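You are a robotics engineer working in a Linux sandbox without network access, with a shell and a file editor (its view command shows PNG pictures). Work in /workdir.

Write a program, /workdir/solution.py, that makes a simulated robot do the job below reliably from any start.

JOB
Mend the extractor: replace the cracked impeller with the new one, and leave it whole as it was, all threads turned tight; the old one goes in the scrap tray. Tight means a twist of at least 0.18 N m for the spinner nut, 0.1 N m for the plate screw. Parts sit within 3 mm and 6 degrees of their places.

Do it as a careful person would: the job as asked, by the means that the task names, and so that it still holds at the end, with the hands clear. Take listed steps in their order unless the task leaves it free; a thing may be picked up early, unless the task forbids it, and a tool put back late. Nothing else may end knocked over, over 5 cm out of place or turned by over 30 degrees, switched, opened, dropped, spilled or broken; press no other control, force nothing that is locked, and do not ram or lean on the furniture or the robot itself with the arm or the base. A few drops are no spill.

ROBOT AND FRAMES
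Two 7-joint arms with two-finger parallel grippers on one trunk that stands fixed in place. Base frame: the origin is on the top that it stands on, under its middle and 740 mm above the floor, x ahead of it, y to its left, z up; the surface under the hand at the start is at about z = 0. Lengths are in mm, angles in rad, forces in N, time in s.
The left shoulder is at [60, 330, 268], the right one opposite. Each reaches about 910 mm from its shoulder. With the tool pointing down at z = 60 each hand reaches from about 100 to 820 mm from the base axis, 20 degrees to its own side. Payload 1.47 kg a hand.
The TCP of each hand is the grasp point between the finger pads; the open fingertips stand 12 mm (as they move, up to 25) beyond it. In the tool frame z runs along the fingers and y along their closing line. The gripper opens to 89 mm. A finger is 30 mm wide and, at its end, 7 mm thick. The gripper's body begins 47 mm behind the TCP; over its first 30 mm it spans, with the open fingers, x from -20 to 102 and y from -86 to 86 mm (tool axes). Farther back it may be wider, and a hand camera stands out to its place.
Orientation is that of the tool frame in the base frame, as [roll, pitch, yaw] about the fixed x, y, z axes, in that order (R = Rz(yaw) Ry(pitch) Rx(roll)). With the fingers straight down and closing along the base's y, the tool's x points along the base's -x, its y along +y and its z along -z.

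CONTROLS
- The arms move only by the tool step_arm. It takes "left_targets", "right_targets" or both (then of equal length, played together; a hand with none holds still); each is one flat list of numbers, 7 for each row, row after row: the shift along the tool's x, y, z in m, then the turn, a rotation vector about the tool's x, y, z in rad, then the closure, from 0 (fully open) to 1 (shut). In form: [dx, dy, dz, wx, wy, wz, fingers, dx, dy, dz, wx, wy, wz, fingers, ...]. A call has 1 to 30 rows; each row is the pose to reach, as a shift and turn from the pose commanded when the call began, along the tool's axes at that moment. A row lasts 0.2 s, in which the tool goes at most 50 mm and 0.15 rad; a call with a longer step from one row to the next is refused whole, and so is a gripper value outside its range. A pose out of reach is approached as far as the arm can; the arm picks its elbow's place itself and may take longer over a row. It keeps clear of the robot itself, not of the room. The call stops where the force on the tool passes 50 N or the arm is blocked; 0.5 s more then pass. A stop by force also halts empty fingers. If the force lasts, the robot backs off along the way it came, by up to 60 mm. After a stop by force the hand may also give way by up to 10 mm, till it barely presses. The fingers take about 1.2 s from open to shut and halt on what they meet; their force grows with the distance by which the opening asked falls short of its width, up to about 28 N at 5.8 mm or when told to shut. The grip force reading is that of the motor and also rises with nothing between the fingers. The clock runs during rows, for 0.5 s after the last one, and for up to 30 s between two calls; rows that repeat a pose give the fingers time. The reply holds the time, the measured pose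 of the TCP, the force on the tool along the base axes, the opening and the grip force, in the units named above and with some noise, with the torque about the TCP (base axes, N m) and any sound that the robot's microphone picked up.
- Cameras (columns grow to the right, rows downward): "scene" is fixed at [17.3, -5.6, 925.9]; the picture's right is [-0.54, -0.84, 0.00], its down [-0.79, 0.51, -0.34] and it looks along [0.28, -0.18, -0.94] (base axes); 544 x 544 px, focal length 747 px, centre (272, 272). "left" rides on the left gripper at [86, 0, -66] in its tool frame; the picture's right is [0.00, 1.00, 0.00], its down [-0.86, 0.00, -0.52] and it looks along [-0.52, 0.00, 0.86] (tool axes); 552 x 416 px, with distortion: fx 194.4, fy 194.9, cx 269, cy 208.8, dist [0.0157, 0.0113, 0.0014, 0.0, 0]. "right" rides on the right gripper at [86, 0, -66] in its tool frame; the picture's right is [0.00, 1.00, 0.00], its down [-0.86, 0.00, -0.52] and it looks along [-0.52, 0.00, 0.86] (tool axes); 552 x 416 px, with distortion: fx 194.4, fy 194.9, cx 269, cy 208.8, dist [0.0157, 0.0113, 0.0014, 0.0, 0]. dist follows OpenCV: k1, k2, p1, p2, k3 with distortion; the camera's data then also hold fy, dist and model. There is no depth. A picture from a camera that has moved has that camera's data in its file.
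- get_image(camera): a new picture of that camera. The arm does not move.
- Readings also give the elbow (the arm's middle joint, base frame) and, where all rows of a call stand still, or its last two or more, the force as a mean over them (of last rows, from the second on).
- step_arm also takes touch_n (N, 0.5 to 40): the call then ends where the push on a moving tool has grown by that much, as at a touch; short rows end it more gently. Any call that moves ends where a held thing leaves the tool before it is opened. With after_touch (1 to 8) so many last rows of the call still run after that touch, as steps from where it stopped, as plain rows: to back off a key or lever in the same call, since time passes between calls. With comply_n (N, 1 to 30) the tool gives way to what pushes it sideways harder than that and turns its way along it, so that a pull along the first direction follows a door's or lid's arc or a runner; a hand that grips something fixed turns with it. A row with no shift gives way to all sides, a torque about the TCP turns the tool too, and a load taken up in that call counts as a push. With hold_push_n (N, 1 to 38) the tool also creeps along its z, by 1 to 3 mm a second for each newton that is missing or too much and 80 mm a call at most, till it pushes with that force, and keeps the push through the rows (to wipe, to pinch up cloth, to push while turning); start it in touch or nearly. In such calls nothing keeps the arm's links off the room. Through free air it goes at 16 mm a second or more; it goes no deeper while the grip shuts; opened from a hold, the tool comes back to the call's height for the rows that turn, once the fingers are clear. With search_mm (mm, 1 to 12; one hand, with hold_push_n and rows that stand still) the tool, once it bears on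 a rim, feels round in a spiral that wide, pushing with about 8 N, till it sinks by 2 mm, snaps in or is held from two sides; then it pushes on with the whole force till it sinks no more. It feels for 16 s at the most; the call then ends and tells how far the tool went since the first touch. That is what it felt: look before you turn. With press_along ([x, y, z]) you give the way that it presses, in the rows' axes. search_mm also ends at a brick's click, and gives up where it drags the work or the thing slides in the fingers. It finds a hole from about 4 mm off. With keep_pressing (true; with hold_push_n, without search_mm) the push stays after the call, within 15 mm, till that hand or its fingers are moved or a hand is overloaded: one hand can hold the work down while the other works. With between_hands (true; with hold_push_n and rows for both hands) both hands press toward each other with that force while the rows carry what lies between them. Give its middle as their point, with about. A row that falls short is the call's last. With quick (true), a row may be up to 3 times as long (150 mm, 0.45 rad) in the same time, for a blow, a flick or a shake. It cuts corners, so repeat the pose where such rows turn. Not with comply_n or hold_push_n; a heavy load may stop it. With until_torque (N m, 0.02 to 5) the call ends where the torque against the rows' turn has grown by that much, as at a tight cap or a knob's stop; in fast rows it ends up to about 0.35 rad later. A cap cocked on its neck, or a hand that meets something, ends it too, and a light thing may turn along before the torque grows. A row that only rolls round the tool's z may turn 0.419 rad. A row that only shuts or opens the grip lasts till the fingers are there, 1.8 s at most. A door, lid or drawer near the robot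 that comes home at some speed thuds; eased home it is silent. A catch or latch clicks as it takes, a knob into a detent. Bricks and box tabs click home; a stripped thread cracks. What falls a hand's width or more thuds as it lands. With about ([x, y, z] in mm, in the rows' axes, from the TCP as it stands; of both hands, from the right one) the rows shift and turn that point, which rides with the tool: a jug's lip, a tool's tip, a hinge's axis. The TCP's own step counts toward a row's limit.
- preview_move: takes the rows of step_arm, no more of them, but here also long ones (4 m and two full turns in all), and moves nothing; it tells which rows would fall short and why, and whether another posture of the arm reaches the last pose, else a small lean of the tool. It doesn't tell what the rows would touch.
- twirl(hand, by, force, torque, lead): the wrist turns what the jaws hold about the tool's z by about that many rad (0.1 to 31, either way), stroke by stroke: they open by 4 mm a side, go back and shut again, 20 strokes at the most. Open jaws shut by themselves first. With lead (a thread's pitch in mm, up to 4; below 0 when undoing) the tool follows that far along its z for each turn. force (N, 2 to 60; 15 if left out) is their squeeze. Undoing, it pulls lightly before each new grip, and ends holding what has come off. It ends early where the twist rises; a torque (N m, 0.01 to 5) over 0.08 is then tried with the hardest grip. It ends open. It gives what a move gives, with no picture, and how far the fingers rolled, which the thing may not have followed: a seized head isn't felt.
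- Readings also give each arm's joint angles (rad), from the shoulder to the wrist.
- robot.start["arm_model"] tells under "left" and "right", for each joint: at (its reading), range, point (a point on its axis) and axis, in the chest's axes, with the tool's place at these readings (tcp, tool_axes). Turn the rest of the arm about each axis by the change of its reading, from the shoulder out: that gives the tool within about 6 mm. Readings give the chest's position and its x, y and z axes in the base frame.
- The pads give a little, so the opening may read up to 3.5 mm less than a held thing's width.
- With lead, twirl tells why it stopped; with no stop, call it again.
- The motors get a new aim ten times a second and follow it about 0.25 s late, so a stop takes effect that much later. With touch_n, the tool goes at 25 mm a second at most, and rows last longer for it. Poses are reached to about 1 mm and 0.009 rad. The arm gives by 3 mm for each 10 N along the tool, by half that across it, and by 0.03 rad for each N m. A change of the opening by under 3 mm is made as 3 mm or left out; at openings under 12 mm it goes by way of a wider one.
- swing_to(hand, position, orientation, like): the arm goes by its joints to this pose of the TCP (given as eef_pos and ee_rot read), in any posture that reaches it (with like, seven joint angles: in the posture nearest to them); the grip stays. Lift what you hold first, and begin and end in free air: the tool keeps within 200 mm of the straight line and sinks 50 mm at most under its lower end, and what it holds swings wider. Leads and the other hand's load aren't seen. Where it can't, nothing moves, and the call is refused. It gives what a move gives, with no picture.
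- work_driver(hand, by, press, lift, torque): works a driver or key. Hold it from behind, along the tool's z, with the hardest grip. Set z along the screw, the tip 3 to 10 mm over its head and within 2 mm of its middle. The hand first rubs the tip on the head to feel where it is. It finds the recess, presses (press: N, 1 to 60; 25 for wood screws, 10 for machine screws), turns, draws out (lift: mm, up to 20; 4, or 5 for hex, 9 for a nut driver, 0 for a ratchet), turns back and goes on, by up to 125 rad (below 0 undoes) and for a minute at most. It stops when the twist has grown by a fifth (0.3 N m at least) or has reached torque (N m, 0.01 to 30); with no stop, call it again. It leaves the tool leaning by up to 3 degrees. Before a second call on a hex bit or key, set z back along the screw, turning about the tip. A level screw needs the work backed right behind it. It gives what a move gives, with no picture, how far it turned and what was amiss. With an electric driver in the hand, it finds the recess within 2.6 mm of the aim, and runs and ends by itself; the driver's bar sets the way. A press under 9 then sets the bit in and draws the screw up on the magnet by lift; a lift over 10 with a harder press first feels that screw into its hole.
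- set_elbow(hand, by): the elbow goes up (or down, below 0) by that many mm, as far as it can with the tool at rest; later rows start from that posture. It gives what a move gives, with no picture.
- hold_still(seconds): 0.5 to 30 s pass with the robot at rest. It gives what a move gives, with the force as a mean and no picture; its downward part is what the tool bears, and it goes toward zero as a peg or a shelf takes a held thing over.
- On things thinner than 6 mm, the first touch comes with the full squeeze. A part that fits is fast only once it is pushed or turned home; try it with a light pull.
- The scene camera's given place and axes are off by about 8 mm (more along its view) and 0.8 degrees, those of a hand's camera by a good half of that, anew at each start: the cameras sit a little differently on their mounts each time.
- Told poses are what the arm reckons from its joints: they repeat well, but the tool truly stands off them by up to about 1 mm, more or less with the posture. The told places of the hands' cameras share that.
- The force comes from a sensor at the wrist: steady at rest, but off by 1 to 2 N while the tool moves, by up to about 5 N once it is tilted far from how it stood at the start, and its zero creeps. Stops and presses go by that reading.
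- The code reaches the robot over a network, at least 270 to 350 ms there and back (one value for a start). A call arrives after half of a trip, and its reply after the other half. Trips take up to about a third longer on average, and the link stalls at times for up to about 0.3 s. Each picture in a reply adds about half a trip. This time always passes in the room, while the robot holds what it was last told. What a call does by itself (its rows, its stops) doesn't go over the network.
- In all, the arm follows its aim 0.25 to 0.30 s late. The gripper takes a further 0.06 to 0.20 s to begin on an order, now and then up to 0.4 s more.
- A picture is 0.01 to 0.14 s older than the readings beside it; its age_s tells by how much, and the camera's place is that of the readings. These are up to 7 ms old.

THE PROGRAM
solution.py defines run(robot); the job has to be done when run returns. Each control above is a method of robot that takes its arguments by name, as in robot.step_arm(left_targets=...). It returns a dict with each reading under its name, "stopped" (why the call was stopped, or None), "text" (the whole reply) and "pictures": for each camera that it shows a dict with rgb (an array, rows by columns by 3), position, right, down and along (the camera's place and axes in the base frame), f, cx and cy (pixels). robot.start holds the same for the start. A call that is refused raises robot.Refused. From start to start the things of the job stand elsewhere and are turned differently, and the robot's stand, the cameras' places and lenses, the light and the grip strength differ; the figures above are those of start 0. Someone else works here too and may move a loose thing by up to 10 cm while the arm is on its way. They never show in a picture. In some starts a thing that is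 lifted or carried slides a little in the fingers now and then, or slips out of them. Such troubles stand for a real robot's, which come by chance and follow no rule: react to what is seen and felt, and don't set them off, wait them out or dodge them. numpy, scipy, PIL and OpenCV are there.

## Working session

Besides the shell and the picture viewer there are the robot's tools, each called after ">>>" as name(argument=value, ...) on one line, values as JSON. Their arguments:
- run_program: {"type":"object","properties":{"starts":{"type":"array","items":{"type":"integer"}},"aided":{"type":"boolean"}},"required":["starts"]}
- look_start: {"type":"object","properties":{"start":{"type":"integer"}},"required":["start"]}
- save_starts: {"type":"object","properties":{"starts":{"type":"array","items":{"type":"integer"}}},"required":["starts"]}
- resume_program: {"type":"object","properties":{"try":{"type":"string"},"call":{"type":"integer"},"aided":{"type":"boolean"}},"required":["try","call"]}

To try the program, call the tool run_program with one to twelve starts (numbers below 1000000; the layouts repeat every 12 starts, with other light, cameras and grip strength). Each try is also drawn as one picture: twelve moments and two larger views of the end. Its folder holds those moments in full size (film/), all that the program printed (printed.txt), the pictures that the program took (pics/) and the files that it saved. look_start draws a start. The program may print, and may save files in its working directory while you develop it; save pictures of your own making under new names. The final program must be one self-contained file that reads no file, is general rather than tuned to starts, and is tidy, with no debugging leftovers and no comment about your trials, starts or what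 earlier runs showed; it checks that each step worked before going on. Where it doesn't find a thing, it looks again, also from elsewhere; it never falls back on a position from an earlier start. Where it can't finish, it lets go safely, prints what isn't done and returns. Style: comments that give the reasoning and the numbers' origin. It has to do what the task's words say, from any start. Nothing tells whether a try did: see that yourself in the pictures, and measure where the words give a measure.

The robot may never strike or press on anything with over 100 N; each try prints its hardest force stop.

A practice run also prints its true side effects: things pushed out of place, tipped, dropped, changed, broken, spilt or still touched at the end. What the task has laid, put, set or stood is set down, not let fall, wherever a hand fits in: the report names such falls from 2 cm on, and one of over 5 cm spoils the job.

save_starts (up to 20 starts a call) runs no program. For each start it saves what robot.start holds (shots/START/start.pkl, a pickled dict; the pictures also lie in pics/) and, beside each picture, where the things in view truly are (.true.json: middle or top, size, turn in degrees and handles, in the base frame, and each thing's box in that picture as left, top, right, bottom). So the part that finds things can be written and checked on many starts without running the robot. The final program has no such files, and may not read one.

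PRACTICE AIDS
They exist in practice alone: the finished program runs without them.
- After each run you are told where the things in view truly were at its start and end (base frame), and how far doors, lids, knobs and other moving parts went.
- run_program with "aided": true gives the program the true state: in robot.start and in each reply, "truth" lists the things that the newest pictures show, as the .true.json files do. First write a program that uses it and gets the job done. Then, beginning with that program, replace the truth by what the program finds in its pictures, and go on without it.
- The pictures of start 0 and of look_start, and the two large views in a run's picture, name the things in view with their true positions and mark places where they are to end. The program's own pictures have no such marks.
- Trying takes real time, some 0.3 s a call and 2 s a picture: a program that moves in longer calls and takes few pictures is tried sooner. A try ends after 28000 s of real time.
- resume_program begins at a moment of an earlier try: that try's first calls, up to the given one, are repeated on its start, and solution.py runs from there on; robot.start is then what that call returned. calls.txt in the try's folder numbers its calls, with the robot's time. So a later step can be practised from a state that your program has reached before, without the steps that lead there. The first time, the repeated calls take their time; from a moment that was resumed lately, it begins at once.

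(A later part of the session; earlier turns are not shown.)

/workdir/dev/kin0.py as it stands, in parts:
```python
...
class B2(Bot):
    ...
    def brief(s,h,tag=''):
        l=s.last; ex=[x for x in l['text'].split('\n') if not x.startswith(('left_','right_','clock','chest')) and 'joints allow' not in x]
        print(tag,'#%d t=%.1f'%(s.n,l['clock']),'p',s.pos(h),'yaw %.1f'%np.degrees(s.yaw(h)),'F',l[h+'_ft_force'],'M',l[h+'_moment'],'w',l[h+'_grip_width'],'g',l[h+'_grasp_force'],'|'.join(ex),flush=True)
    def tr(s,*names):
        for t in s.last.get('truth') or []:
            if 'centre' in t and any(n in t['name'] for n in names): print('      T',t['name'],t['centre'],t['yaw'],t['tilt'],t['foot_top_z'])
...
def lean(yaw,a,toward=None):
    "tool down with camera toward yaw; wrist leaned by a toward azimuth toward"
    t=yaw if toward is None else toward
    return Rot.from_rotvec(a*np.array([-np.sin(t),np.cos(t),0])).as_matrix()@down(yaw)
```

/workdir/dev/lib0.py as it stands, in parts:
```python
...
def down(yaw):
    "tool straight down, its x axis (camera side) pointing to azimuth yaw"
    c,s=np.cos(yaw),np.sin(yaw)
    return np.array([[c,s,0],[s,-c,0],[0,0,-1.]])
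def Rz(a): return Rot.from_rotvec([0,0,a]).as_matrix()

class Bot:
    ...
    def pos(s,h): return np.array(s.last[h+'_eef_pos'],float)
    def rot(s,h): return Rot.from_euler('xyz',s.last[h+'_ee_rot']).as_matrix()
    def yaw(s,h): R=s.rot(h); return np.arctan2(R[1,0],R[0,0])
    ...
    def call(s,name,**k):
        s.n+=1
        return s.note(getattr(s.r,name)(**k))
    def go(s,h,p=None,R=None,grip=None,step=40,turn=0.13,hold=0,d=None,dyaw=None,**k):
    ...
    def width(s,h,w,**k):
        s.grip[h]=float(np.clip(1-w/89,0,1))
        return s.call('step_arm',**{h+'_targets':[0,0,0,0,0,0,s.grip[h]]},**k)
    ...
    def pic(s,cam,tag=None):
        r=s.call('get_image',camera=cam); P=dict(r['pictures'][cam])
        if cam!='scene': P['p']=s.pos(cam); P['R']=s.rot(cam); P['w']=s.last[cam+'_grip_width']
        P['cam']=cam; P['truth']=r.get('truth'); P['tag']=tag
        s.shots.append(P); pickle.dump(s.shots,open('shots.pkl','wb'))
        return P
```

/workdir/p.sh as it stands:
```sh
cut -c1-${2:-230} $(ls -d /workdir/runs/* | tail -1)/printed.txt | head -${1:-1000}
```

View /workdir/v1.png

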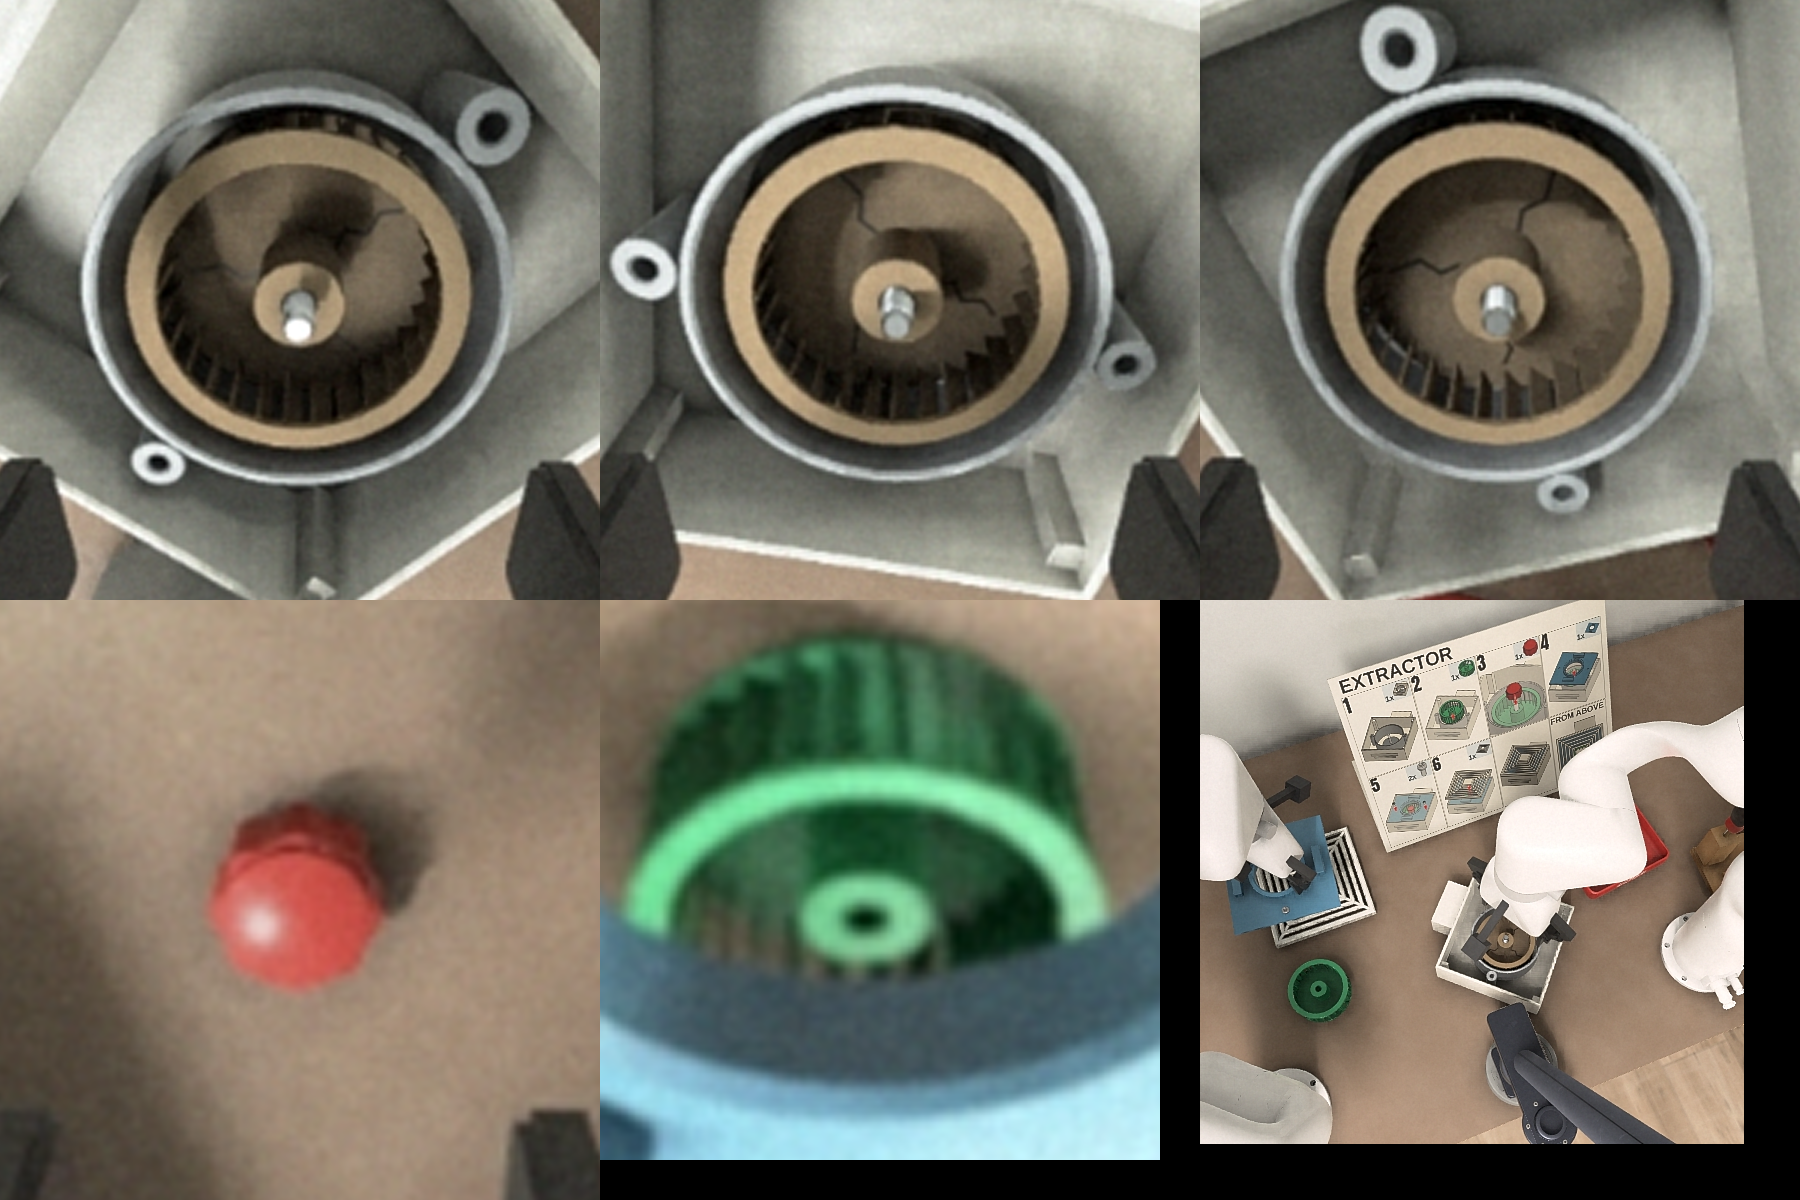

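```bash
cd /workdir; tail -1 runs/021*/calls.txt; cat > dev/e15.py <<'E'
def run(robot):
    b=B2(robot); R='right'; L='left'; b.grip[L]=1.; b.grip[R]=0.
    c=np.array([176.8,-47.8]); D=np.radians
    b.go(L,[330,420,130],down(D(-20)),step=20); b.go(L,[330,420,40],step=10); b.pic(L); b.tr('plate')
    b.go(L,[330,420,12],step=1.5,touch_n=4); b.brief(L); b.pic(L); b.tr('plate')
    b.width(L,89); b.go(L,d=[0,0,60],step=10); b.pic(L); b.tr('plate')
    b.go(L,[330,450,280]); 
    # old impeller
    b.go(R,[*c,110],down(D(60)),grip=1-36/89); b.go(R,[*c,50],step=5,touch_n=5); b.brief(R); b.pic(R)
    b.width(R,0); b.brief(R)
    b.go(R,d=[0,0,10],step=2,hold=2); b.brief(R); b.pic(R); b.tr('cracked','hous')
    b.go(R,d=[0,0,55],step=5,hold=2); b.brief(R); b.pic(R); b.tr('cracked','hous')
    b.go(R,[270,-271,115],down(D(20)),step=25); b.go(R,[270,-271,52],step=15); b.go(R,[270,-271,35],step=2,touch_n=3); b.brief(R)
    b.width(R,36); b.go(R,d=[0,0,70],step=15); b.pic(R); b.tr('cracked','tray')
    for k,y in enumerate((20,80)):
        y=D(y); p=np.array([*c,110])-20*np.array([np.cos(y),np.sin(y),0])
        b.go(R,p,down(y)); b.pic(R)
    # new impeller
    b.go(R,[210,236,110],down(D(70))); b.pic(R); b.tr('new')
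    b.go(R,[210,236,60]); b.go(R,[210,236,38],step=4,touch_n=5); b.brief(R); b.width(R,0); b.brief(R)
    b.go(R,d=[0,0,75],step=8,hold=2); b.brief(R); b.pic(R); b.tr('new')
    b.go(R,[*(c+[1.5,0]),113],down(D(60)),step=25); b.pic(R); b.tr('new','hous')
    b.go(R,[*(c+[1.5,0]),98],step=5)
    b.go(R,[*(c+[1.5,0]),45],step=2,touch_n=5); b.brief(R); b.pic(R); b.tr('new','hous')
    if b.pos(R)[2]>55:
        b.call('step_arm',right_targets=[0,0,0,0,0,0,1.]*3,hold_push_n=8,search_mm=4); b.brief(R); b.pic(R); b.tr('new','hous')
        b.go(R,[*b.pos(R)[:2],45],step=2,touch_n=8); b.brief(R); b.pic(R); b.tr('new','hous')
E
cat dev/lib0.py dev/kin0.py dev/e15.py > solution.py
```

```text
318 668.5 s get_image
```

>>> resume_program(try="021_start6", call=318, aided=true)

```text
start 6: the program ran to its end; ended at 758 s after 43 calls; force stops 0; side effects: xf impeller is still touched; picture: runs/022_start6/film.png
truly, at the start (base frame, mm): fan housing middle [185.0, -31.0, 31.0], turned -36.0 degrees; new impeller middle [210.0, 236.0, 17.0], turned -102.0 degrees; inlet plate middle [175.0, -45.0, 59.0], turned -36.0 degrees; plate screw middle [225.0, -81.0, 51.0], turned -36.0 degrees; fan grille middle [175.0, -45.0, 73.0], turned -36.0 degrees; cracked impeller middle [175.0, -45.0, 29.0], turned -36.0 degrees; scrap tray top [270.0, -271.0, 4.0], turned -83.0 degrees; cross screwdriver middle [198.0, -421.0, 114.0], turned -98.0 degrees; fan leaflet middle [495.0, -136.0, 133.0], turned -89.0 degrees; scrap tray middle [270.0, -271.0, 15.0], turned -83.0 degrees; screwdriver stand middle [170.0, -449.0, 43.0], turned -93.0 degrees
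truly, at the end (base frame, mm): fan housing middle [194.0, -36.0, 31.0], turned -42.0 degrees; new impeller middle [182.0, -49.0, 29.0], turned -109.0 degrees; inlet plate middle [331.0, 420.0, 7.0], turned 25.0 degrees; spinner nut middle [330.0, -110.0, 10.0], turned 13.0 degrees; plate screw middle [276.0, 394.0, 9.0], turned 9.0 degrees; plate screw middle [386.0, 446.0, 9.0], turned -112.0 degrees; fan grille middle [380.0, 201.0, 16.0], turned 0.0 degrees; cracked impeller middle [270.0, -271.0, 21.0], turned -82.0 degrees; scrap tray top [270.0, -271.0, 4.0], turned -83.0 degrees; scrap tray middle [270.0, -271.0, 15.0], turned -83.0 degrees; fan leaflet middle [495.0, -136.0, 133.0], turned -89.0 degrees; cross screwdriver middle [198.0, -421.0, 114.0], turned -79.0 degrees; screwdriver stand middle [169.0, -449.0, 43.0], turned -93.0 degrees
 18.0]
 #11 t=690.7 p [177.  -48.1  50.1] yaw 60.1 F [0.3, 0.1, 0.2] M [-0.02, 0.03, 0.0] w 35.5 g 0.1 
 #13 t=692.7 p [177.1 -48.   50.3] yaw 60.1 F [0.6, 0.0, 0.4] M [0.0, 0.06, 0.0] w 23.2 g 28.3 
 #14 t=694.9 p [177.2 -48.   60.2] yaw 60.1 F [0.2, 0.0, -0.1] M [0.0, 0.01, -0.01] w 23.2 g 28.5 
      T fan housing [188.0, -35.0, 31.0] -42.0 0 [0.0, 62.0]
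      T cracked impeller [177.0, -48.0, 39.0] -42.0 0 [22.0, 56.0]
 #16 t=698.8 p [177.1 -48.3 115.1] yaw 60.1 F [0.1, -0.1, -0.2] M [0.01, 0.01, -0.02] w 23.2 g 28.1 
      T fan housing [188.0, -35.0, 31.0] -42.0 0 [0.0, 62.0]
      T cracked impeller [177.0, -48.0, 94.0] -42.0 0 [77.0, 111.0]
 #20 t=706.1 p [ 270.6 -270.5   42.2] yaw 20.0 F [0.2, 0.0, 0.7] M [0.03, 0.07, -0.01] w 23.2 g 28.1 stopped in row 7 (right hand): the force on the tool changed by as much as was asked; the commanded pose now lies on the row's line, as far along as the tool got
      T cracked impeller [270.0, -271.0, 21.0] -82.0 0 [4.0, 38.0]
      T scrap tray [270.0, -271.0, 15.0] -83.0 0 [0.0, 30.0]
      T new impeller [210.0, 236.0, 17.0] -102.0 0 [0.0, 34.0]
 #31 t=723.1 p [209.8 236.4  37.8] yaw 70.0 F [0.2, -0.1, 0.4] M [0.02, 0.02, -0.01] w 35.5 g 0.1 
 #32 t=724.7 p [209.7 236.5  38.1] yaw 70.0 F [0.3, 0.1, 0.4] M [-0.01, 0.03, -0.01] w 23.5 g 28.5 
 #33 t=727.9 p [210.6 236.1 113. ] yaw 70.0 F [0.0, -0.2, 0.1] M [0.03, -0.01, -0.01] w 23.5 g 28.2 
      T new impeller [210.0, 235.0, 92.0] -102.0 0 [75.0, 109.0]
      T fan housing [188.0, -35.0, 31.0] -42.0 0 [0.0, 62.0]
      T new impeller [177.0, -49.0, 93.0] -112.0 1 [75.0, 111.0]
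 #38 t=735.7 p [178.  -47.5  91.1] yaw 59.9 F [0.2, -0.1, -0.3] M [0.01, 0.02, -0.02] w 23.5 g 27.9 stopped in row 6 (right hand): the force on the tool changed by as much as was asked; the commanded pose now lies on the row's line, as far along as the tool got
      T fan housing [188.0, -35.0, 31.0] -42.0 0 [0.0, 62.0]
      T new impeller [178.0, -48.0, 71.0] -112.0 1 [53.0, 88.0]
 #40 t=755.9 p [182.6 -47.3  45.4] yaw 58.5 F [-1.7, 1.9, 9.8] M [0.02, 0.19, 0.02] w 23.2 g 28.0 the right tool went since the first touch: [4.5, -0.5, -4.1]
      T fan housing [193.0, -35.0, 31.0] -42.0 0 [0.0, 62.0]
      T new impeller [182.0, -49.0, 29.0] -109.0 0 [12.0, 46.0]
 #42 t=757.4 p [182.8 -47.7  45.3] yaw 58.5 F [-2.1, 3.0, 7.6] M [-0.02, -0.16, -0.01] w 23.2 g 28.0 
      T fan housing [194.0, -35.0, 31.0] -42.0 0 [0.0, 62.0]
      T new impeller [182.0, -49.0, 29.0] -109.0 0 [12.0, 46.0]
```

```bash
cd /workdir; ./p.sh 100 330
```

```text
      T inlet plate [330.0, 419.0, 27.0] 25.0 0 [20.0, 35.0]
      T plate screw [275.0, 394.0, 19.0] 9.0 0 [10.0, 28.0]
      T plate screw [385.0, 446.0, 19.0] -112.0 0 [10.0, 28.0]
 #4 t=678.4 p [331.1 419.8  20.2] yaw -19.9 F [0.4, 0.6, -0.4] M [-0.07, 0.05, -0.05] w 82.0 g 27.7 stopped in row 16 (left hand): the force on the tool changed by as much as was asked; the commanded pose now lies on the row's line, as far along as the tool got
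      T inlet plate [331.0, 420.0, 7.0] 25.0 0 [0.0, 15.0]
      T plate screw [276.0, 394.0, 9.0] 9.0 0 [0.0, 18.0]
      T plate screw [386.0, 446.0, 9.0] -112.0 0 [0.0, 18.0]
      T inlet plate [331.0, 420.0, 7.0] 25.0 0 [0.0, 15.0]
      T plate screw [276.0, 394.0, 9.0] 9.0 0 [0.0, 18.0]
      T plate screw [386.0, 446.0, 9.0] -112.0 0 [0.0, 18.0]
 #11 t=690.7 p [177.  -48.1  50.1] yaw 60.1 F [0.3, 0.1, 0.2] M [-0.02, 0.03, 0.0] w 35.5 g 0.1 
 #13 t=692.7 p [177.1 -48.   50.3] yaw 60.1 F [0.6, 0.0, 0.4] M [0.0, 0.06, 0.0] w 23.2 g 28.3 
 #14 t=694.9 p [177.2 -48.   60.2] yaw 60.1 F [0.2, 0.0, -0.1] M [0.0, 0.01, -0.01] w 23.2 g 28.5 
      T fan housing [188.0, -35.0, 31.0] -42.0 0 [0.0, 62.0]
      T cracked impeller [177.0, -48.0, 39.0] -42.0 0 [22.0, 56.0]
 #16 t=698.8 p [177.1 -48.3 115.1] yaw 60.1 F [0.1, -0.1, -0.2] M [0.01, 0.01, -0.02] w 23.2 g 28.1 
      T fan housing [188.0, -35.0, 31.0] -42.0 0 [0.0, 62.0]
      T cracked impeller [177.0, -48.0, 94.0] -42.0 0 [77.0, 111.0]
 #20 t=706.1 p [ 270.6 -270.5   42.2] yaw 20.0 F [0.2, 0.0, 0.7] M [0.03, 0.07, -0.01] w 23.2 g 28.1 stopped in row 7 (right hand): the force on the tool changed by as much as was asked; the commanded pose now lies on the row's line, as far along as the tool got
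      T cracked impeller [270.0, -271.0, 21.0] -82.0 0 [4.0, 38.0]
      T scrap tray [270.0, -271.0, 15.0] -83.0 0 [0.0, 30.0]
      T new impeller [210.0, 236.0, 17.0] -102.0 0 [0.0, 34.0]
 #31 t=723.1 p [209.8 236.4  37.8] yaw 70.0 F [0.2, -0.1, 0.4] M [0.02, 0.02, -0.01] w 35.5 g 0.1 
 #32 t=724.7 p [209.7 236.5  38.1] yaw 70.0 F [0.3, 0.1, 0.4] M [-0.01, 0.03, -0.01] w 23.5 g 28.5 
 #33 t=727.9 p [210.6 236.1 113. ] yaw 70.0 F [0.0, -0.2, 0.1] M [0.03, -0.01, -0.01] w 23.5 g 28.2 
      T new impeller [210.0, 235.0, 92.0] -102.0 0 [75.0, 109.0]
      T fan housing [188.0, -35.0, 31.0] -42.0 0 [0.0, 62.0]
      T new impeller [177.0, -49.0, 93.0] -112.0 1 [75.0, 111.0]
 #38 t=735.7 p [178.  -47.5  91.1] yaw 59.9 F [0.2, -0.1, -0.3] M [0.01, 0.02, -0.02] w 23.5 g 27.9 stopped in row 6 (right hand): the force on the tool changed by as much as was asked; the commanded pose now lies on the row's line, as far along as the tool got
      T fan housing [188.0, -35.0, 31.0] -42.0 0 [0.0, 62.0]
      T new impeller [178.0, -48.0, 71.0] -112.0 1 [53.0, 88.0]
 #40 t=755.9 p [182.6 -47.3  45.4] yaw 58.5 F [-1.7, 1.9, 9.8] M [0.02, 0.19, 0.02] w 23.2 g 28.0 the right tool went since the first touch: [4.5, -0.5, -4.1]
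      T fan housing [193.0, -35.0, 31.0] -42.0 0 [0.0, 62.0]
      T new impeller [182.0, -49.0, 29.0] -109.0 0 [12.0, 46.0]
 #42 t=757.4 p [182.8 -47.7  45.3] yaw 58.5 F [-2.1, 3.0, 7.6] M [-0.02, -0.16, -0.01] w 23.2 g 28.0 
      T fan housing [194.0, -35.0, 31.0] -42.0 0 [0.0, 62.0]
      T new impeller [182.0, -49.0, 29.0] -109.0 0 [12.0, 46.0]
```

```bash
cd /workdir; sed -n '354,358p' runs/022*/calls.txt; cat > dev/e16.py <<'E'
def run(robot):
    b=B2(robot); R='right'; L='left'; b.grip[R]=1.
    D=np.radians
    def rows(lst,tag='',**k):
        out=[]; Rm=b.rot(R)
        for d in lst: out+=list(Rm.T@np.array(d,float)/1000)+[0,0,0,1]
        t=time.time(); b.call('step_arm',right_targets=[float(x) for x in out],**k); b.brief(R,tag+' rt %.1f'%(time.time()-t))
    def centre():
        b.pic(R); b.tr('new','hous')
        t=[t for t in b.last['truth'] if t['name']=='fan housing'][0]; y=D(t['yaw'])
        return np.array(t['centre'][:2])-17*np.array([-np.sin(y),np.cos(y)])
    c=np.array([176.8,-47.8])
    for off in ((0,0),(1.2,0),(0,-2),(-3,0)):
        print('OFF',off)
        for k in range(2): b.go(R,[*(c+off),95],down(D(60)),step=5,hold=1)
        b.brief(R)
        rows([(0,0,0)]*5,'press',hold_push_n=4)
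        for r in (1,2,3,4):
            if b.pos(R)[2]<86: break
            a=np.linspace(0,2*np.pi,11)
            rows([(r*np.cos(x),r*np.sin(x),0) for x in a]+[(0,0,0)],'circle %d'%r,hold_push_n=4)
        rows([(0,0,0)]*3,'press',hold_push_n=4)
        b.go(R,[*b.pos(R)[:2],96],step=4); c2=centre(); print(c2)
        if np.linalg.norm(c2-c)>1.2: c=c2
    b.go(R,[*c,95],down(D(60)),step=5,hold=1)
    rows([(0,0,0)]*20,'press',hold_push_n=5); centre()
E
cat dev/lib0.py dev/kin0.py dev/e16.py > solution.py
```

```text
354 731.9 s get_image
355 733.7 s step_arm
356 735.7 s step_arm
357 736.0 s get_image
358 755.9 s step_arm
```

>>> resume_program(try="022_start6", call=355, aided=true)

```text
start 6: the program ran to its end; ended at 792 s after 33 calls; force stops 0; side effects: xf impeller is still touched; picture: runs/023_start6/film.png
truly, at the start (base frame, mm): fan housing middle [185.0, -31.0, 31.0], turned -36.0 degrees; new impeller middle [210.0, 236.0, 17.0], turned -102.0 degrees; inlet plate middle [175.0, -45.0, 59.0], turned -36.0 degrees; plate screw middle [225.0, -81.0, 51.0], turned -36.0 degrees; fan grille middle [175.0, -45.0, 73.0], turned -36.0 degrees; cracked impeller middle [175.0, -45.0, 29.0], turned -36.0 degrees; scrap tray top [270.0, -271.0, 4.0], turned -83.0 degrees; cross screwdriver middle [198.0, -421.0, 114.0], turned -98.0 degrees; fan leaflet middle [495.0, -136.0, 133.0], turned -89.0 degrees; scrap tray middle [270.0, -271.0, 15.0], turned -83.0 degrees; screwdriver stand middle [170.0, -449.0, 43.0], turned -93.0 degrees
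truly, at the end (base frame, mm): fan housing middle [188.0, -41.0, 31.0], turned -42.0 degrees; new impeller middle [176.0, -54.0, 35.0], turned -112.0 degrees; inlet plate middle [331.0, 420.0, 7.0], turned 25.0 degrees; spinner nut middle [330.0, -110.0, 10.0], turned 13.0 degrees; plate screw middle [276.0, 394.0, 9.0], turned 9.0 degrees; plate screw middle [386.0, 446.0, 9.0], turned -112.0 degrees; fan grille middle [380.0, 201.0, 16.0], turned 0.0 degrees; cracked impeller middle [270.0, -271.0, 21.0], turned -82.0 degrees; scrap tray top [270.0, -271.0, 4.0], turned -83.0 degrees; scrap tray middle [270.0, -271.0, 15.0], turned -83.0 degrees; fan leaflet middle [495.0, -136.0, 133.0], turned -89.0 degrees; screwdriver stand middle [169.0, -449.0, 43.0], turned -93.0 degrees
 23.5 g 27.7 
press rt 2.0 #5 t=742.6 p [176.5 -47.7  67.4] yaw 59.9 F [0.3, 0.4, 0.2] M [-0.06, 0.03, 0.0] w 23.5 g 28.4 
      T fan housing [188.0, -36.0, 31.0] -42.0 0 [0.0, 62.0]
      T new impeller [177.0, -49.0, 75.0] -112.0 0 [58.0, 92.0]
[176.62 -48.63]
OFF (1.2, 0)
 #9 t=747.8 p [178.5 -47.4  95.2] yaw 59.9 F [0.1, -0.1, 0.0] M [0.01, 0.0, -0.01] w 23.5 g 27.7 
press rt 2.1 #10 t=749.6 p [177.6 -47.1  89.7] yaw 59.9 F [0.1, -0.2, -0.2] M [0.0, 0.07, 0.0] w 23.5 g 27.8 
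circle 1 rt 4.4 #11 t=752.8 p [178.  -47.3  75.7] yaw 59.9 F [0.4, 0.1, 0.0] M [-0.01, 0.04, 0.0] w 23.5 g 28.5 
press rt 1.6 #12 t=754.2 p [178.5 -47.2  71.3] yaw 59.9 F [0.2, 0.2, -0.1] M [-0.02, 0.02, 0.0] w 23.5 g 28.1 
      T fan housing [190.0, -36.0, 31.0] -42.0 0 [0.0, 62.0]
      T new impeller [178.0, -48.0, 75.0] -112.0 1 [58.0, 93.0]
[178.62 -48.63]
OFF (0, -2)
 #16 t=759.3 p [179.2 -50.5  95.2] yaw 59.9 F [0.5, 0.1, -0.1] M [-0.03, 0.07, -0.01] w 23.5 g 27.8 
press rt 2.1 #17 t=761.1 p [178.9 -49.4  91.7] yaw 59.9 F [-0.5, 2.1, 3.3] M [0.03, 0.05, -0.01] w 23.5 g 28.1 
circle 1 rt 4.1 #18 t=764.3 p [179.2 -49.6  91.2] yaw 60.0 F [0.6, 2.6, 2.5] M [0.05, 0.02, -0.02] w 23.5 g 27.5 
circle 2 rt 4.7 #19 t=767.5 p [179.2 -51.1  83.7] yaw 60.0 F [0.3, -1.4, 0.2] M [-0.07, 0.01, 0.0] w 23.5 g 27.1 
press rt 2.0 #20 t=768.9 p [179. -51.  80.] yaw 60.0 F [0.4, 0.1, -0.2] M [-0.01, 0.04, 0.0] w 23.5 g 28.6 
      T fan housing [191.0, -40.0, 31.0] -42.0 0 [0.0, 62.0]
      T new impeller [179.0, -51.0, 75.0] -112.0 1 [57.0, 93.0]
[179.62 -52.63]
OFF (-3, 0)
 #24 t=773.4 p [176.8 -52.4  95.1] yaw 60.0 F [0.2, 0.2, -0.3] M [-0.02, 0.02, -0.02] w 23.5 g 27.6 
press rt 2.1 #25 t=775.2 p [177.3 -52.   91.8] yaw 59.9 F [3.4, -1.1, 4.4] M [-0.02, -0.14, -0.02] w 23.5 g 27.6 
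circle 1 rt 4.4 #26 t=778.4 p [176.3 -52.8  89.4] yaw 60.0 F [2.1, 1.2, 0.4] M [0.05, -0.02, -0.01] w 23.5 g 27.3 
circle 2 rt 4.6 #27 t=781.6 p [176.5 -53.1  73.8] yaw 60.0 F [0.9, -0.7, 0.1] M [-0.04, -0.01, -0.01] w 23.5 g 27.6 
press rt 2.0 #28 t=783.0 p [176.4 -53.   70.7] yaw 60.0 F [0.1, 0.2, -0.2] M [-0.04, 0.0, -0.02] w 23.5 g 27.7 
      T fan housing [188.0, -41.0, 31.0] -42.0 0 [0.0, 62.0]
      T new impeller [176.0, -54.0, 76.0] -112.0 1 [58.0, 93.0]
[176.62 -53.63]
press rt 5.8 #32 t=791.7 p [176.4 -52.7  54.9] yaw 60.0 F [0.3, 0.3, -0.5] M [-0.04, 0.04, 0.0] w 23.5 g 28.1 
      T fan housing [188.0, -41.0, 31.0] -42.0 0 [0.0, 62.0]
      T new impeller [176.0, -54.0, 35.0] -112.0 0 [17.0, 52.0]
```

```bash
cd /workdir; ./p.sh 100 230
```

```text
OFF (0, 0)
 #2 t=736.1 p [176.9 -47.7  95.3] yaw 59.9 F [0.1, -0.2, 0.0] M [0.02, 0.0, 0.0] w 23.5 g 27.4 
press rt 2.1 #3 t=737.9 p [176.6 -48.   86.8] yaw 59.9 F [0.2, -0.1, -0.1] M [0.02, 0.01, -0.01] w 23.5 g 28.1 
circle 1 rt 4.1 #4 t=741.1 p [176.4 -48.   71. ] yaw 59.9 F [0.3, 0.0, -0.1] M [-0.01, 0.04, 0.01] w 23.5 g 27.7 
press rt 2.0 #5 t=742.6 p [176.5 -47.7  67.4] yaw 59.9 F [0.3, 0.4, 0.2] M [-0.06, 0.03, 0.0] w 23.5 g 28.4 
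      T fan housing [188.0, -36.0, 31.0] -42.0 0 [0.0, 62.0]
      T new impeller [177.0, -49.0, 75.0] -112.0 0 [58.0, 92.0]
[176.62 -48.63]
OFF (1.2, 0)
 #9 t=747.8 p [178.5 -47.4  95.2] yaw 59.9 F [0.1, -0.1, 0.0] M [0.01, 0.0, -0.01] w 23.5 g 27.7 
press rt 2.1 #10 t=749.6 p [177.6 -47.1  89.7] yaw 59.9 F [0.1, -0.2, -0.2] M [0.0, 0.07, 0.0] w 23.5 g 27.8 
circle 1 rt 4.4 #11 t=752.8 p [178.  -47.3  75.7] yaw 59.9 F [0.4, 0.1, 0.0] M [-0.01, 0.04, 0.0] w 23.5 g 28.5 
press rt 1.6 #12 t=754.2 p [178.5 -47.2  71.3] yaw 59.9 F [0.2, 0.2, -0.1] M [-0.02, 0.02, 0.0] w 23.5 g 28.1 
      T fan housing [190.0, -36.0, 31.0] -42.0 0 [0.0, 62.0]
      T new impeller [178.0, -48.0, 75.0] -112.0 1 [58.0, 93.0]
[178.62 -48.63]
OFF (0, -2)
 #16 t=759.3 p [179.2 -50.5  95.2] yaw 59.9 F [0.5, 0.1, -0.1] M [-0.03, 0.07, -0.01] w 23.5 g 27.8 
press rt 2.1 #17 t=761.1 p [178.9 -49.4  91.7] yaw 59.9 F [-0.5, 2.1, 3.3] M [0.03, 0.05, -0.01] w 23.5 g 28.1 
circle 1 rt 4.1 #18 t=764.3 p [179.2 -49.6  91.2] yaw 60.0 F [0.6, 2.6, 2.5] M [0.05, 0.02, -0.02] w 23.5 g 27.5 
circle 2 rt 4.7 #19 t=767.5 p [179.2 -51.1  83.7] yaw 60.0 F [0.3, -1.4, 0.2] M [-0.07, 0.01, 0.0] w 23.5 g 27.1 
press rt 2.0 #20 t=768.9 p [179. -51.  80.] yaw 60.0 F [0.4, 0.1, -0.2] M [-0.01, 0.04, 0.0] w 23.5 g 28.6 
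      T fan housing [191.0, -40.0, 31.0] -42.0 0 [0.0, 62.0]
      T new impeller [179.0, -51.0, 75.0] -112.0 1 [57.0, 93.0]
[179.62 -52.63]
OFF (-3, 0)
 #24 t=773.4 p [176.8 -52.4  95.1] yaw 60.0 F [0.2, 0.2, -0.3] M [-0.02, 0.02, -0.02] w 23.5 g 27.6 
press rt 2.1 #25 t=775.2 p [177.3 -52.   91.8] yaw 59.9 F [3.4, -1.1, 4.4] M [-0.02, -0.14, -0.02] w 23.5 g 27.6 
circle 1 rt 4.4 #26 t=778.4 p [176.3 -52.8  89.4] yaw 60.0 F [2.1, 1.2, 0.4] M [0.05, -0.02, -0.01] w 23.5 g 27.3 
circle 2 rt 4.6 #27 t=781.6 p [176.5 -53.1  73.8] yaw 60.0 F [0.9, -0.7, 0.1] M [-0.04, -0.01, -0.01] w 23.5 g 27.6 
press rt 2.0 #28 t=783.0 p [176.4 -53.   70.7] yaw 60.0 F [0.1, 0.2, -0.2] M [-0.04, 0.0, -0.02] w 23.5 g 27.7 
      T fan housing [188.0, -41.0, 31.0] -42.0 0 [0.0, 62.0]
      T new impeller [176.0, -54.0, 76.0] -112.0 1 [58.0, 93.0]
[176.62 -53.63]
press rt 5.8 #32 t=791.7 p [176.4 -52.7  54.9] yaw 60.0 F [0.3, 0.3, -0.5] M [-0.04, 0.04, 0.0] w 23.5 g 28.1 
      T fan housing [188.0, -41.0, 31.0] -42.0 0 [0.0, 62.0]
      T new impeller [176.0, -54.0, 35.0] -112.0 0 [17.0, 52.0]
```

```bash
cd /workdir; tail -1 runs/023*/calls.txt; cat > dev/e17.py <<'E'
def run(robot):
    b=B2(robot); R='right'; L='left'; b.grip[R]=1.; O=1-40/89
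    D=np.radians
    def rows(lst,tag='',**k):
        out=[]
        for dz,w,g in lst: out+=[0,0,dz/1000,0,0,w,g]
        t=time.time(); b.call('step_arm',right_targets=[float(x) for x in out],**k)
        b.grip[R]=lst[-1][2]; b.brief(R,tag+' rt %.1f'%(time.time()-t))
    c=np.array([176.5,-53.2])
    b.go(R,d=[0,0,-10],step=1.5,touch_n=4); b.brief(R); b.width(R,36); b.go(R,d=[0,0,60],step=10); b.pic(R); b.tr('new','hous','nut')
    b.go(R,[330,-110,110],down(D(60)),grip=1-45/89); b.go(R,[330,-110,30],step=10,hold=1); b.width(R,0); b.brief(R)
    b.go(R,d=[0,0,75],step=8); b.pic(R); b.tr('nut')
    b.go(R,[*c,105],down(D(160)),step=25); b.go(R,[*c,88],step=5,hold=1);b.go(R,[*c,88],step=5,hold=1); b.brief(R); b.pic(R); b.tr('nut','new')
    rows([(0,0,1)]*8,'press',hold_push_n=4); b.pic(R); b.tr('nut','new')
    A=D(225); n=10; a=A/n
    for k in range(14):
        z=[t for t in b.last['truth'] if 'nut' in t['name']][0]['foot_top_z'][0]
        if z>43: rows([(0,a*i,1) for i in range(1,n+1)]+[(0,A,1)],'turn',hold_push_n=4,until_torque=.12)
        else:
            for j in range(2):
                rows([(0,A/2*i/25,1) for i in range(1,26)],'slow',hold_push_n=4,until_torque=.12)
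                if b.last['stopped']: break
        st=b.last['stopped']; b.pic(R); b.tr('nut','hous')
        if st and z<=43: break
        back=D((160-np.degrees(b.yaw(R)))%360); m=int(np.ceil(back/.4))
        rows([(-.5,0,O)]+[(-.5,-back*i/m,O) for i in range(1,m+1)]+[(-.5,-back,O),(-.5,-back,1)],'back')
    for k in range(3): b.call('hold_still',seconds=.5); b.brief(R)
E
cat dev/lib0.py dev/kin0.py dev/e17.py > solution.py
```

```text
388 792.0 s get_image
```

>>> resume_program(try="023_start6", call=388, aided=true)

```text
start 6: the program ran to its end; ended at 919 s after 51 calls; force stops 0; side effects: xf nut is still touched; picture: runs/024_start6/film.png
truly, at the start (base frame, mm): fan housing middle [185.0, -31.0, 31.0], turned -36.0 degrees; new impeller middle [210.0, 236.0, 17.0], turned -102.0 degrees; inlet plate middle [175.0, -45.0, 59.0], turned -36.0 degrees; plate screw middle [225.0, -81.0, 51.0], turned -36.0 degrees; fan grille middle [175.0, -45.0, 73.0], turned -36.0 degrees; cracked impeller middle [175.0, -45.0, 29.0], turned -36.0 degrees; scrap tray top [270.0, -271.0, 4.0], turned -83.0 degrees; cross screwdriver middle [198.0, -421.0, 114.0], turned -98.0 degrees; fan leaflet middle [495.0, -136.0, 133.0], turned -89.0 degrees; scrap tray middle [270.0, -271.0, 15.0], turned -83.0 degrees; screwdriver stand middle [170.0, -449.0, 43.0], turned -93.0 degrees
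truly, at the end (base frame, mm): fan housing middle [187.0, -41.0, 31.0], turned -42.0 degrees; new impeller middle [176.0, -53.0, 29.0], turned -111.0 degrees; inlet plate middle [331.0, 420.0, 7.0], turned 25.0 degrees; spinner nut middle [176.0, -53.0, 52.0], turned 22.0 degrees; plate screw middle [276.0, 394.0, 9.0], turned 9.0 degrees; plate screw middle [386.0, 446.0, 9.0], turned -112.0 degrees; fan grille middle [380.0, 201.0, 16.0], turned 0.0 degrees; cracked impeller middle [270.0, -271.0, 21.0], turned -82.0 degrees; scrap tray top [270.0, -271.0, 4.0], turned -83.0 degrees; scrap tray middle [270.0, -271.0, 15.0], turned -83.0 degrees; fan leaflet middle [495.0, -136.0, 133.0], turned -89.0 degrees; screwdriver stand middle [169.0, -449.0, 43.0], turned -93.0 degrees
rt 6.6 #31 t=866.1 p [176.4 -53.5  71.5] yaw -65.0 F [-0.6, -0.6, 3.9] M [-0.03, 0.0, -0.02] w 28.0 g 28.1 
      T fan housing [188.0, -40.0, 31.0] -42.0 0 [0.0, 62.0]
      T spinner nut [176.0, -53.0, 55.0] -157.0 0 [45.0, 65.0]
back rt 5.6 #33 t=871.5 p [176.2 -52.8  70.3] yaw 160.5 F [-0.2, 0.1, 0.3] M [-0.06, -0.01, -0.01] w 27.2 g 28.2 
turn rt 7.3 #34 t=874.8 p [176.2 -52.8  69.3] yaw -65.0 F [-1.2, -0.2, 3.3] M [-0.1, -0.02, -0.01] w 27.2 g 28.0 
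      T fan housing [188.0, -40.0, 31.0] -42.0 0 [0.0, 62.0]
      T spinner nut [176.0, -53.0, 54.0] -22.0 0 [44.0, 64.0]
back rt 4.8 #36 t=879.6 p [176.7 -53.2  68.5] yaw 160.5 F [2.5, -0.2, 0.3] M [-0.07, -0.03, 0.0] w 28.0 g 27.1 
turn rt 6.9 #37 t=883.0 p [176.  -52.6  67.3] yaw -64.8 F [-1.7, 0.0, 2.5] M [-0.1, -0.06, 0.02] w 28.0 g 28.2 
      T fan housing [187.0, -41.0, 31.0] -42.0 0 [0.0, 62.0]
      T spinner nut [176.0, -53.0, 54.0] 113.0 0 [44.0, 64.0]
back rt 7.5 #39 t=888.9 p [175.7 -52.8  66.3] yaw 160.3 F [0.0, 0.5, 0.0] M [-0.07, 0.06, 0.01] w 27.2 g 28.3 
turn rt 9.2 #40 t=892.2 p [176.6 -53.4  65.5] yaw -65.3 F [0.5, -3.5, 5.9] M [-0.05, -0.17, 0.01] w 27.2 g 28.0 
      T fan housing [188.0, -40.0, 31.0] -42.0 0 [0.0, 62.0]
      T spinner nut [176.0, -53.0, 53.0] -113.0 0 [43.0, 63.0]
back rt 5.7 #42 t=897.3 p [175.9 -52.8  65. ] yaw 160.4 F [0.6, 0.5, -0.2] M [-0.01, 0.0, -0.03] w 28.0 g 28.0 
slow rt 13.0 #43 t=903.1 p [176.3 -52.7  64.4] yaw 48.0 F [-0.9, -1.2, 4.0] M [-0.06, -0.04, 0.01] w 28.0 g 27.9 
slow rt 13.2 #44 t=908.9 p [176.2 -53.2  64. ] yaw -64.4 F [-0.6, -0.6, 2.6] M [-0.09, -0.01, 0.14] w 28.0 g 27.5 
      T fan housing [187.0, -40.0, 31.0] -42.0 0 [0.0, 62.0]
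      T spinner nut [176.0, -53.0, 52.0] 23.0 0 [42.0, 62.0]
back rt 5.1 #46 t=913.9 p [176.  -52.8  63.6] yaw 160.0 F [0.9, 1.5, 0.4] M [0.0, 0.0, -0.06] w 27.2 g 27.5 
slow rt 2.3 #47 t=915.0 p [175.9 -52.7  63.6] yaw 159.0 F [-0.3, 1.0, 0.2] M [0.17, -0.04, 0.01] w 27.2 g 27.7 stopped in row 2 (right hand): the torque grew by the amount asked; the commanded pose is now the measured one
      T fan housing [187.0, -40.0, 31.0] -42.0 0 [0.0, 62.0]
      T spinner nut [176.0, -53.0, 52.0] 22.0 0 [42.0, 62.0]
 #49 t=916.7 p [175.9 -52.9  63.6] yaw 159.0 F [0.3, 0.8, 0.1] M [0.08, -0.07, -0.07] w 27.2 g 28.2 
 #50 t=918.0 p [175.9 -52.9  63.6] yaw 159.0 F [-0.5, -1.7, 2.3] M [-0.24, -0.1, -0.04] w 27.2 g 27.6 
 #51 t=919.3 p [175.9 -52.9  63.6] yaw 159.0 F [-0.4, -0.9, 0.3] M [0.14, -0.05, 0.04] w 27.2 g 27.8
```

```bash
cd /workdir; ./p.sh 100 230
```

```text
 #1 t=794.2 p [176.5 -52.7  49.3] yaw 60.0 F [-0.1, 0.0, 0.6] M [-0.05, 0.01, 0.01] w 23.5 g 27.3 stopped in row 7 (right hand): the force on the tool changed by as much as was asked; the commanded pose now lies on the row's line,
      T fan housing [188.0, -41.0, 31.0] -42.0 0 [0.0, 62.0]
      T new impeller [176.0, -53.0, 29.0] -111.0 0 [12.0, 46.0]
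      T spinner nut [330.0, -110.0, 10.0] 13.0 0 [0.0, 20.0]
 #7 t=805.6 p [ 330.5 -110.7   29.8] yaw 60.0 F [0.3, 0.4, 0.1] M [-0.07, 0.03, -0.01] w 27.2 g 28.1 
      T spinner nut [331.0, -110.0, 85.0] 14.0 0 [75.0, 95.0]
 #12 t=815.5 p [176.2 -53.4  88.6] yaw 159.8 F [0.2, 0.1, 0.0] M [-0.01, 0.03, 0.0] w 27.2 g 28.1 
      T new impeller [176.0, -53.0, 29.0] -111.0 0 [12.0, 46.0]
      T spinner nut [176.0, -54.0, 69.0] 113.0 0 [59.0, 79.0]
press rt 3.7 #14 t=818.3 p [176.9 -53.5  83.6] yaw 159.7 F [2.3, -2.1, 3.4] M [-0.12, -0.08, 0.0] w 27.2 g 27.7 
      T new impeller [176.0, -53.0, 29.0] -111.0 0 [12.0, 46.0]
      T spinner nut [176.0, -53.0, 64.0] 113.0 0 [54.0, 74.0]
turn rt 7.1 #16 t=822.1 p [176.3 -52.2  78.8] yaw -65.1 F [1.2, 2.2, 2.2] M [0.0, -0.01, -0.03] w 27.2 g 27.5 
      T fan housing [188.0, -40.0, 31.0] -42.0 0 [0.0, 62.0]
      T spinner nut [176.0, -53.0, 59.0] -111.0 0 [49.0, 69.0]
back rt 4.7 #18 t=827.3 p [176.1 -52.6  77.8] yaw 160.0 F [0.1, 0.3, 0.0] M [-0.06, 0.01, 0.0] w 28.0 g 28.0 
turn rt 5.6 #19 t=830.6 p [176.6 -53.2  77. ] yaw -65.4 F [-0.4, -0.4, 3.7] M [-0.03, -0.03, 0.02] w 28.0 g 27.6 
      T fan housing [188.0, -40.0, 31.0] -42.0 0 [0.0, 62.0]
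      T spinner nut [176.0, -53.0, 58.0] 24.0 0 [48.0, 68.0]
back rt 4.8 #21 t=835.8 p [176.5 -52.9  76.2] yaw 160.5 F [-0.3, 0.4, 0.6] M [-0.04, -0.02, -0.02] w 27.2 g 28.1 
turn rt 6.6 #22 t=839.1 p [176.4 -52.8  75.6] yaw -64.9 F [-1.1, -1.8, 6.0] M [-0.11, 0.01, 0.02] w 27.2 g 27.9 
      T fan housing [188.0, -40.0, 31.0] -42.0 0 [0.0, 62.0]
      T spinner nut [176.0, -53.0, 57.0] 159.0 0 [47.0, 67.0]
back rt 5.0 #24 t=844.4 p [176.1 -53.1  75.1] yaw 160.4 F [0.4, 0.5, 0.6] M [-0.01, -0.01, 0.01] w 28.0 g 27.9 
turn rt 5.8 #25 t=847.8 p [176.4 -53.1  74.1] yaw -64.8 F [0.1, -0.9, 3.8] M [-0.06, 0.02, 0.02] w 28.0 g 27.6 
      T fan housing [188.0, -41.0, 31.0] -42.0 0 [0.0, 62.0]
      T spinner nut [176.0, -53.0, 57.0] -67.0 0 [47.0, 67.0]
back rt 5.2 #27 t=853.0 p [175.9 -52.9  73.4] yaw 160.2 F [-0.4, 0.9, 0.3] M [-0.01, -0.02, -0.03] w 27.2 g 28.0 
turn rt 9.2 #28 t=857.2 p [176.4 -53.1  72.6] yaw -65.2 F [-0.9, -0.9, 4.3] M [-0.06, -0.02, 0.03] w 27.2 g 27.5 
      T fan housing [188.0, -41.0, 31.0] -42.0 0 [0.0, 62.0]
      T spinner nut [176.0, -53.0, 56.0] 68.0 0 [46.0, 66.0]
back rt 5.8 #30 t=862.8 p [175.8 -52.6  72.4] yaw 160.5 F [-0.2, 0.4, 0.3] M [-0.05, -0.04, 0.01] w 28.0 g 28.6 
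turn rt 6.6 #31 t=866.1 p [176.4 -53.5  71.5] yaw -65.0 F [-0.6, -0.6, 3.9] M [-0.03, 0.0, -0.02] w 28.0 g 28.1 
      T fan housing [188.0, -40.0, 31.0] -42.0 0 [0.0, 62.0]
      T spinner nut [176.0, -53.0, 55.0] -157.0 0 [45.0, 65.0]
back rt 5.6 #33 t=871.5 p [176.2 -52.8  70.3] yaw 160.5 F [-0.2, 0.1, 0.3] M [-0.06, -0.01, -0.01] w 27.2 g 28.2 
turn rt 7.3 #34 t=874.8 p [176.2 -52.8  69.3] yaw -65.0 F [-1.2, -0.2, 3.3] M [-0.1, -0.02, -0.01] w 27.2 g 28.0 
      T fan housing [188.0, -40.0, 31.0] -42.0 0 [0.0, 62.0]
      T spinner nut [176.0, -53.0, 54.0] -22.0 0 [44.0, 64.0]
back rt 4.8 #36 t=879.6 p [176.7 -53.2  68.5] yaw 160.5 F [2.5, -0.2, 0.3] M [-0.07, -0.03, 0.0] w 28.0 g 27.1 
turn rt 6.9 #37 t=883.0 p [176.  -52.6  67.3] yaw -64.8 F [-1.7, 0.0, 2.5] M [-0.1, -0.06, 0.02] w 28.0 g 28.2 
      T fan housing [187.0, -41.0, 31.0] -42.0 0 [0.0, 62.0]
      T spinner nut [176.0, -53.0, 54.0] 113.0 0 [44.0, 64.0]
back rt 7.5 #39 t=888.9 p [175.7 -52.8  66.3] yaw 160.3 F [0.0, 0.5, 0.0] M [-0.07, 0.06, 0.01] w 27.2 g 28.3 
turn rt 9.2 #40 t=892.2 p [176.6 -53.4  65.5] yaw -65.3 F [0.5, -3.5, 5.9] M [-0.05, -0.17, 0.01] w 27.2 g 28.0 
      T fan housing [188.0, -40.0, 31.0] -42.0 0 [0.0, 62.0]
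      T spinner nut [176.0, -53.0, 53.0] -113.0 0 [43.0, 63.0]
back rt 5.7 #42 t=897.3 p [175.9 -52.8  65. ] yaw 160.4 F [0.6, 0.5, -0.2] M [-0.01, 0.0, -0.03] w 28.0 g 28.0 
slow rt 13.0 #43 t=903.1 p [176.3 -52.7  64.4] yaw 48.0 F [-0.9, -1.2, 4.0] M [-0.06, -0.04, 0.01] w 28.0 g 27.9 
slow rt 13.2 #44 t=908.9 p [176.2 -53.2  64. ] yaw -64.4 F [-0.6, -0.6, 2.6] M [-0.09, -0.01, 0.14] w 28.0 g 27.5 
      T fan housing [187.0, -40.0, 31.0] -42.0 0 [0.0, 62.0]
      T spinner nut [176.0, -53.0, 52.0] 23.0 0 [42.0, 62.0]
back rt 5.1 #46 t=913.9 p [176.  -52.8  63.6] yaw 160.0 F [0.9, 1.5, 0.4] M [0.0, 0.0, -0.06] w 27.2 g 27.5 
slow rt 2.3 #47 t=915.0 p [175.9 -52.7  63.6] yaw 159.0 F [-0.3, 1.0, 0.2] M [0.17, -0.04, 0.01] w 27.2 g 27.7 stopped in row 2 (right hand): the torque grew by the amount asked; the commanded pose is now the measured one
      T fan housing [187.0, -40.0, 31.0] -42.0 0 [0.0, 62.0]
      T spinner nut [176.0, -53.0, 52.0] 22.0 0 [42.0, 62.0]
 #49 t=916.7 p [175.9 -52.9  63.6] yaw 159.0 F [0.3, 0.8, 0.1] M [0.08, -0.07, -0.07] w 27.2 g 28.2 
 #50 t=918.0 p [175.9 -52.9  63.6] yaw 159.0 F [-0.5, -1.7, 2.3] M [-0.24, -0.1, -0.04] w 27.2 g 27.6 
 #51 t=919.3 p [175.9 -52.9  63.6] yaw 159.0 F [-0.4, -0.9, 0.3] M [0.14, -0.05, 0.04] w 27.2 g 27.8 
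```

```bash
cd /workdir; tail -1 runs/024*/calls.txt; grep -n "lean(" -B3 -A6 dev/e[2-4].py | head -60; cat > dev/e18.py <<'E'
def run(robot):
    b=B2(robot); R='right'; L='left'; b.grip[R]=1.; O=1-40/89
    D=np.radians
    def mz(tag,n=5):
        v=[b.last['right_moment'][2]]
        for k in range(n-1): b.call('step_arm',right_targets=[0,0,0,0,0,0,1.]); v.append(b.last['right_moment'][2])
        print(tag,'yaw %.2f'%np.degrees(b.yaw(R)),'Mz %.3f'%np.mean(v),v,flush=True)
    def roll(a,n=1,**k):
        out=[]
        for i in range(1,n+1): out+=[0,0,0,0,0,a*i/n,1.]
        b.call('step_arm',right_targets=out,**k); 
        if b.last['stopped'] or 'heard' in b.last['text']: b.brief(R)
    mz('start')
    for k in range(8):
        roll(.02); mz('tighten')
        if k%2: b.pic(R); b.tr('nut','hous')
    t=[t for t in b.last['truth'] if t['name']=='fan housing'][0]; y=D(t['yaw'])
    c=np.array([*t['centre'][:2],0])-17*np.array([-np.sin(y),np.cos(y),0])
    p=c+Rz(y)@[22,106,45]; Rl=lean(y+np.pi/2,.4)
    b.go(L,p-80*Rl[:,2],Rl,grip=0.); b.go(L,p,Rl,step=10,touch_n=8); b.brief(L); b.width(L,0); b.brief(L)
    mz('held')
    for k in range(14):
        roll(.03); mz('tighten',4)
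        if k%2: b.pic(R); b.tr('nut','hous')
E
cat dev/lib0.py dev/kin0.py dev/e18.py > solution.py
```

```text
439 919.3 s hold_still
dev/e4.py-3-    c=np.array([175,-45,0.]); Y=np.radians(-36); F=lambda x,y,z: c+Rz(Y)@[x,y,z]
dev/e4.py-4-    L,R='left','right'
dev/e4.py-5-    b.sw(L,F(22,160,200),Y+np.pi/2-0.6)
dev/e4.py:6:    b.go(L,F(22,150,110),lean(Y+np.pi/2,0.4)); b.say(L); b.pic(L)
dev/e4.py-7-    b.sw(R,F(0,-120,250),Y-np.pi/2+2.2)
dev/e4.py-8-    b.go(R,F(0,-120,250),down(Y-0.7)); b.say(R)
dev/e4.py-9-    b.go(R,F(0,-120,140),down(Y-np.pi/2)); b.say(R); b.pic(R)
dev/e4.py-10-    b.go(R,F(0,0,160),down(Y-np.pi/2)); b.width(R,56)
dev/e4.py:11:    RL=lean(Y+np.pi/2,0.4)
dev/e4.py-12-    b.go(L,F(22,106,45)-RL[:,2]*50,RL); b.say(L); b.pic(L)
dev/e4.py-13-    b.go(L,F(22,106,45),RL,step=5,touch_n=5); b.brief(L); b.pic(L)
dev/e4.py-14-    b.width(L,0); b.brief(L,'spout grip')
dev/e4.py-15-    b.go(R,F(0,0,101),down(Y-np.pi/2),step=5,touch_n=5); b.brief(R); b.width(R,0); b.brief(R,'boss grip')
dev/e4.py-16-    b.pic('scene')
dev/e4.py-17-    for i in range(14):
```

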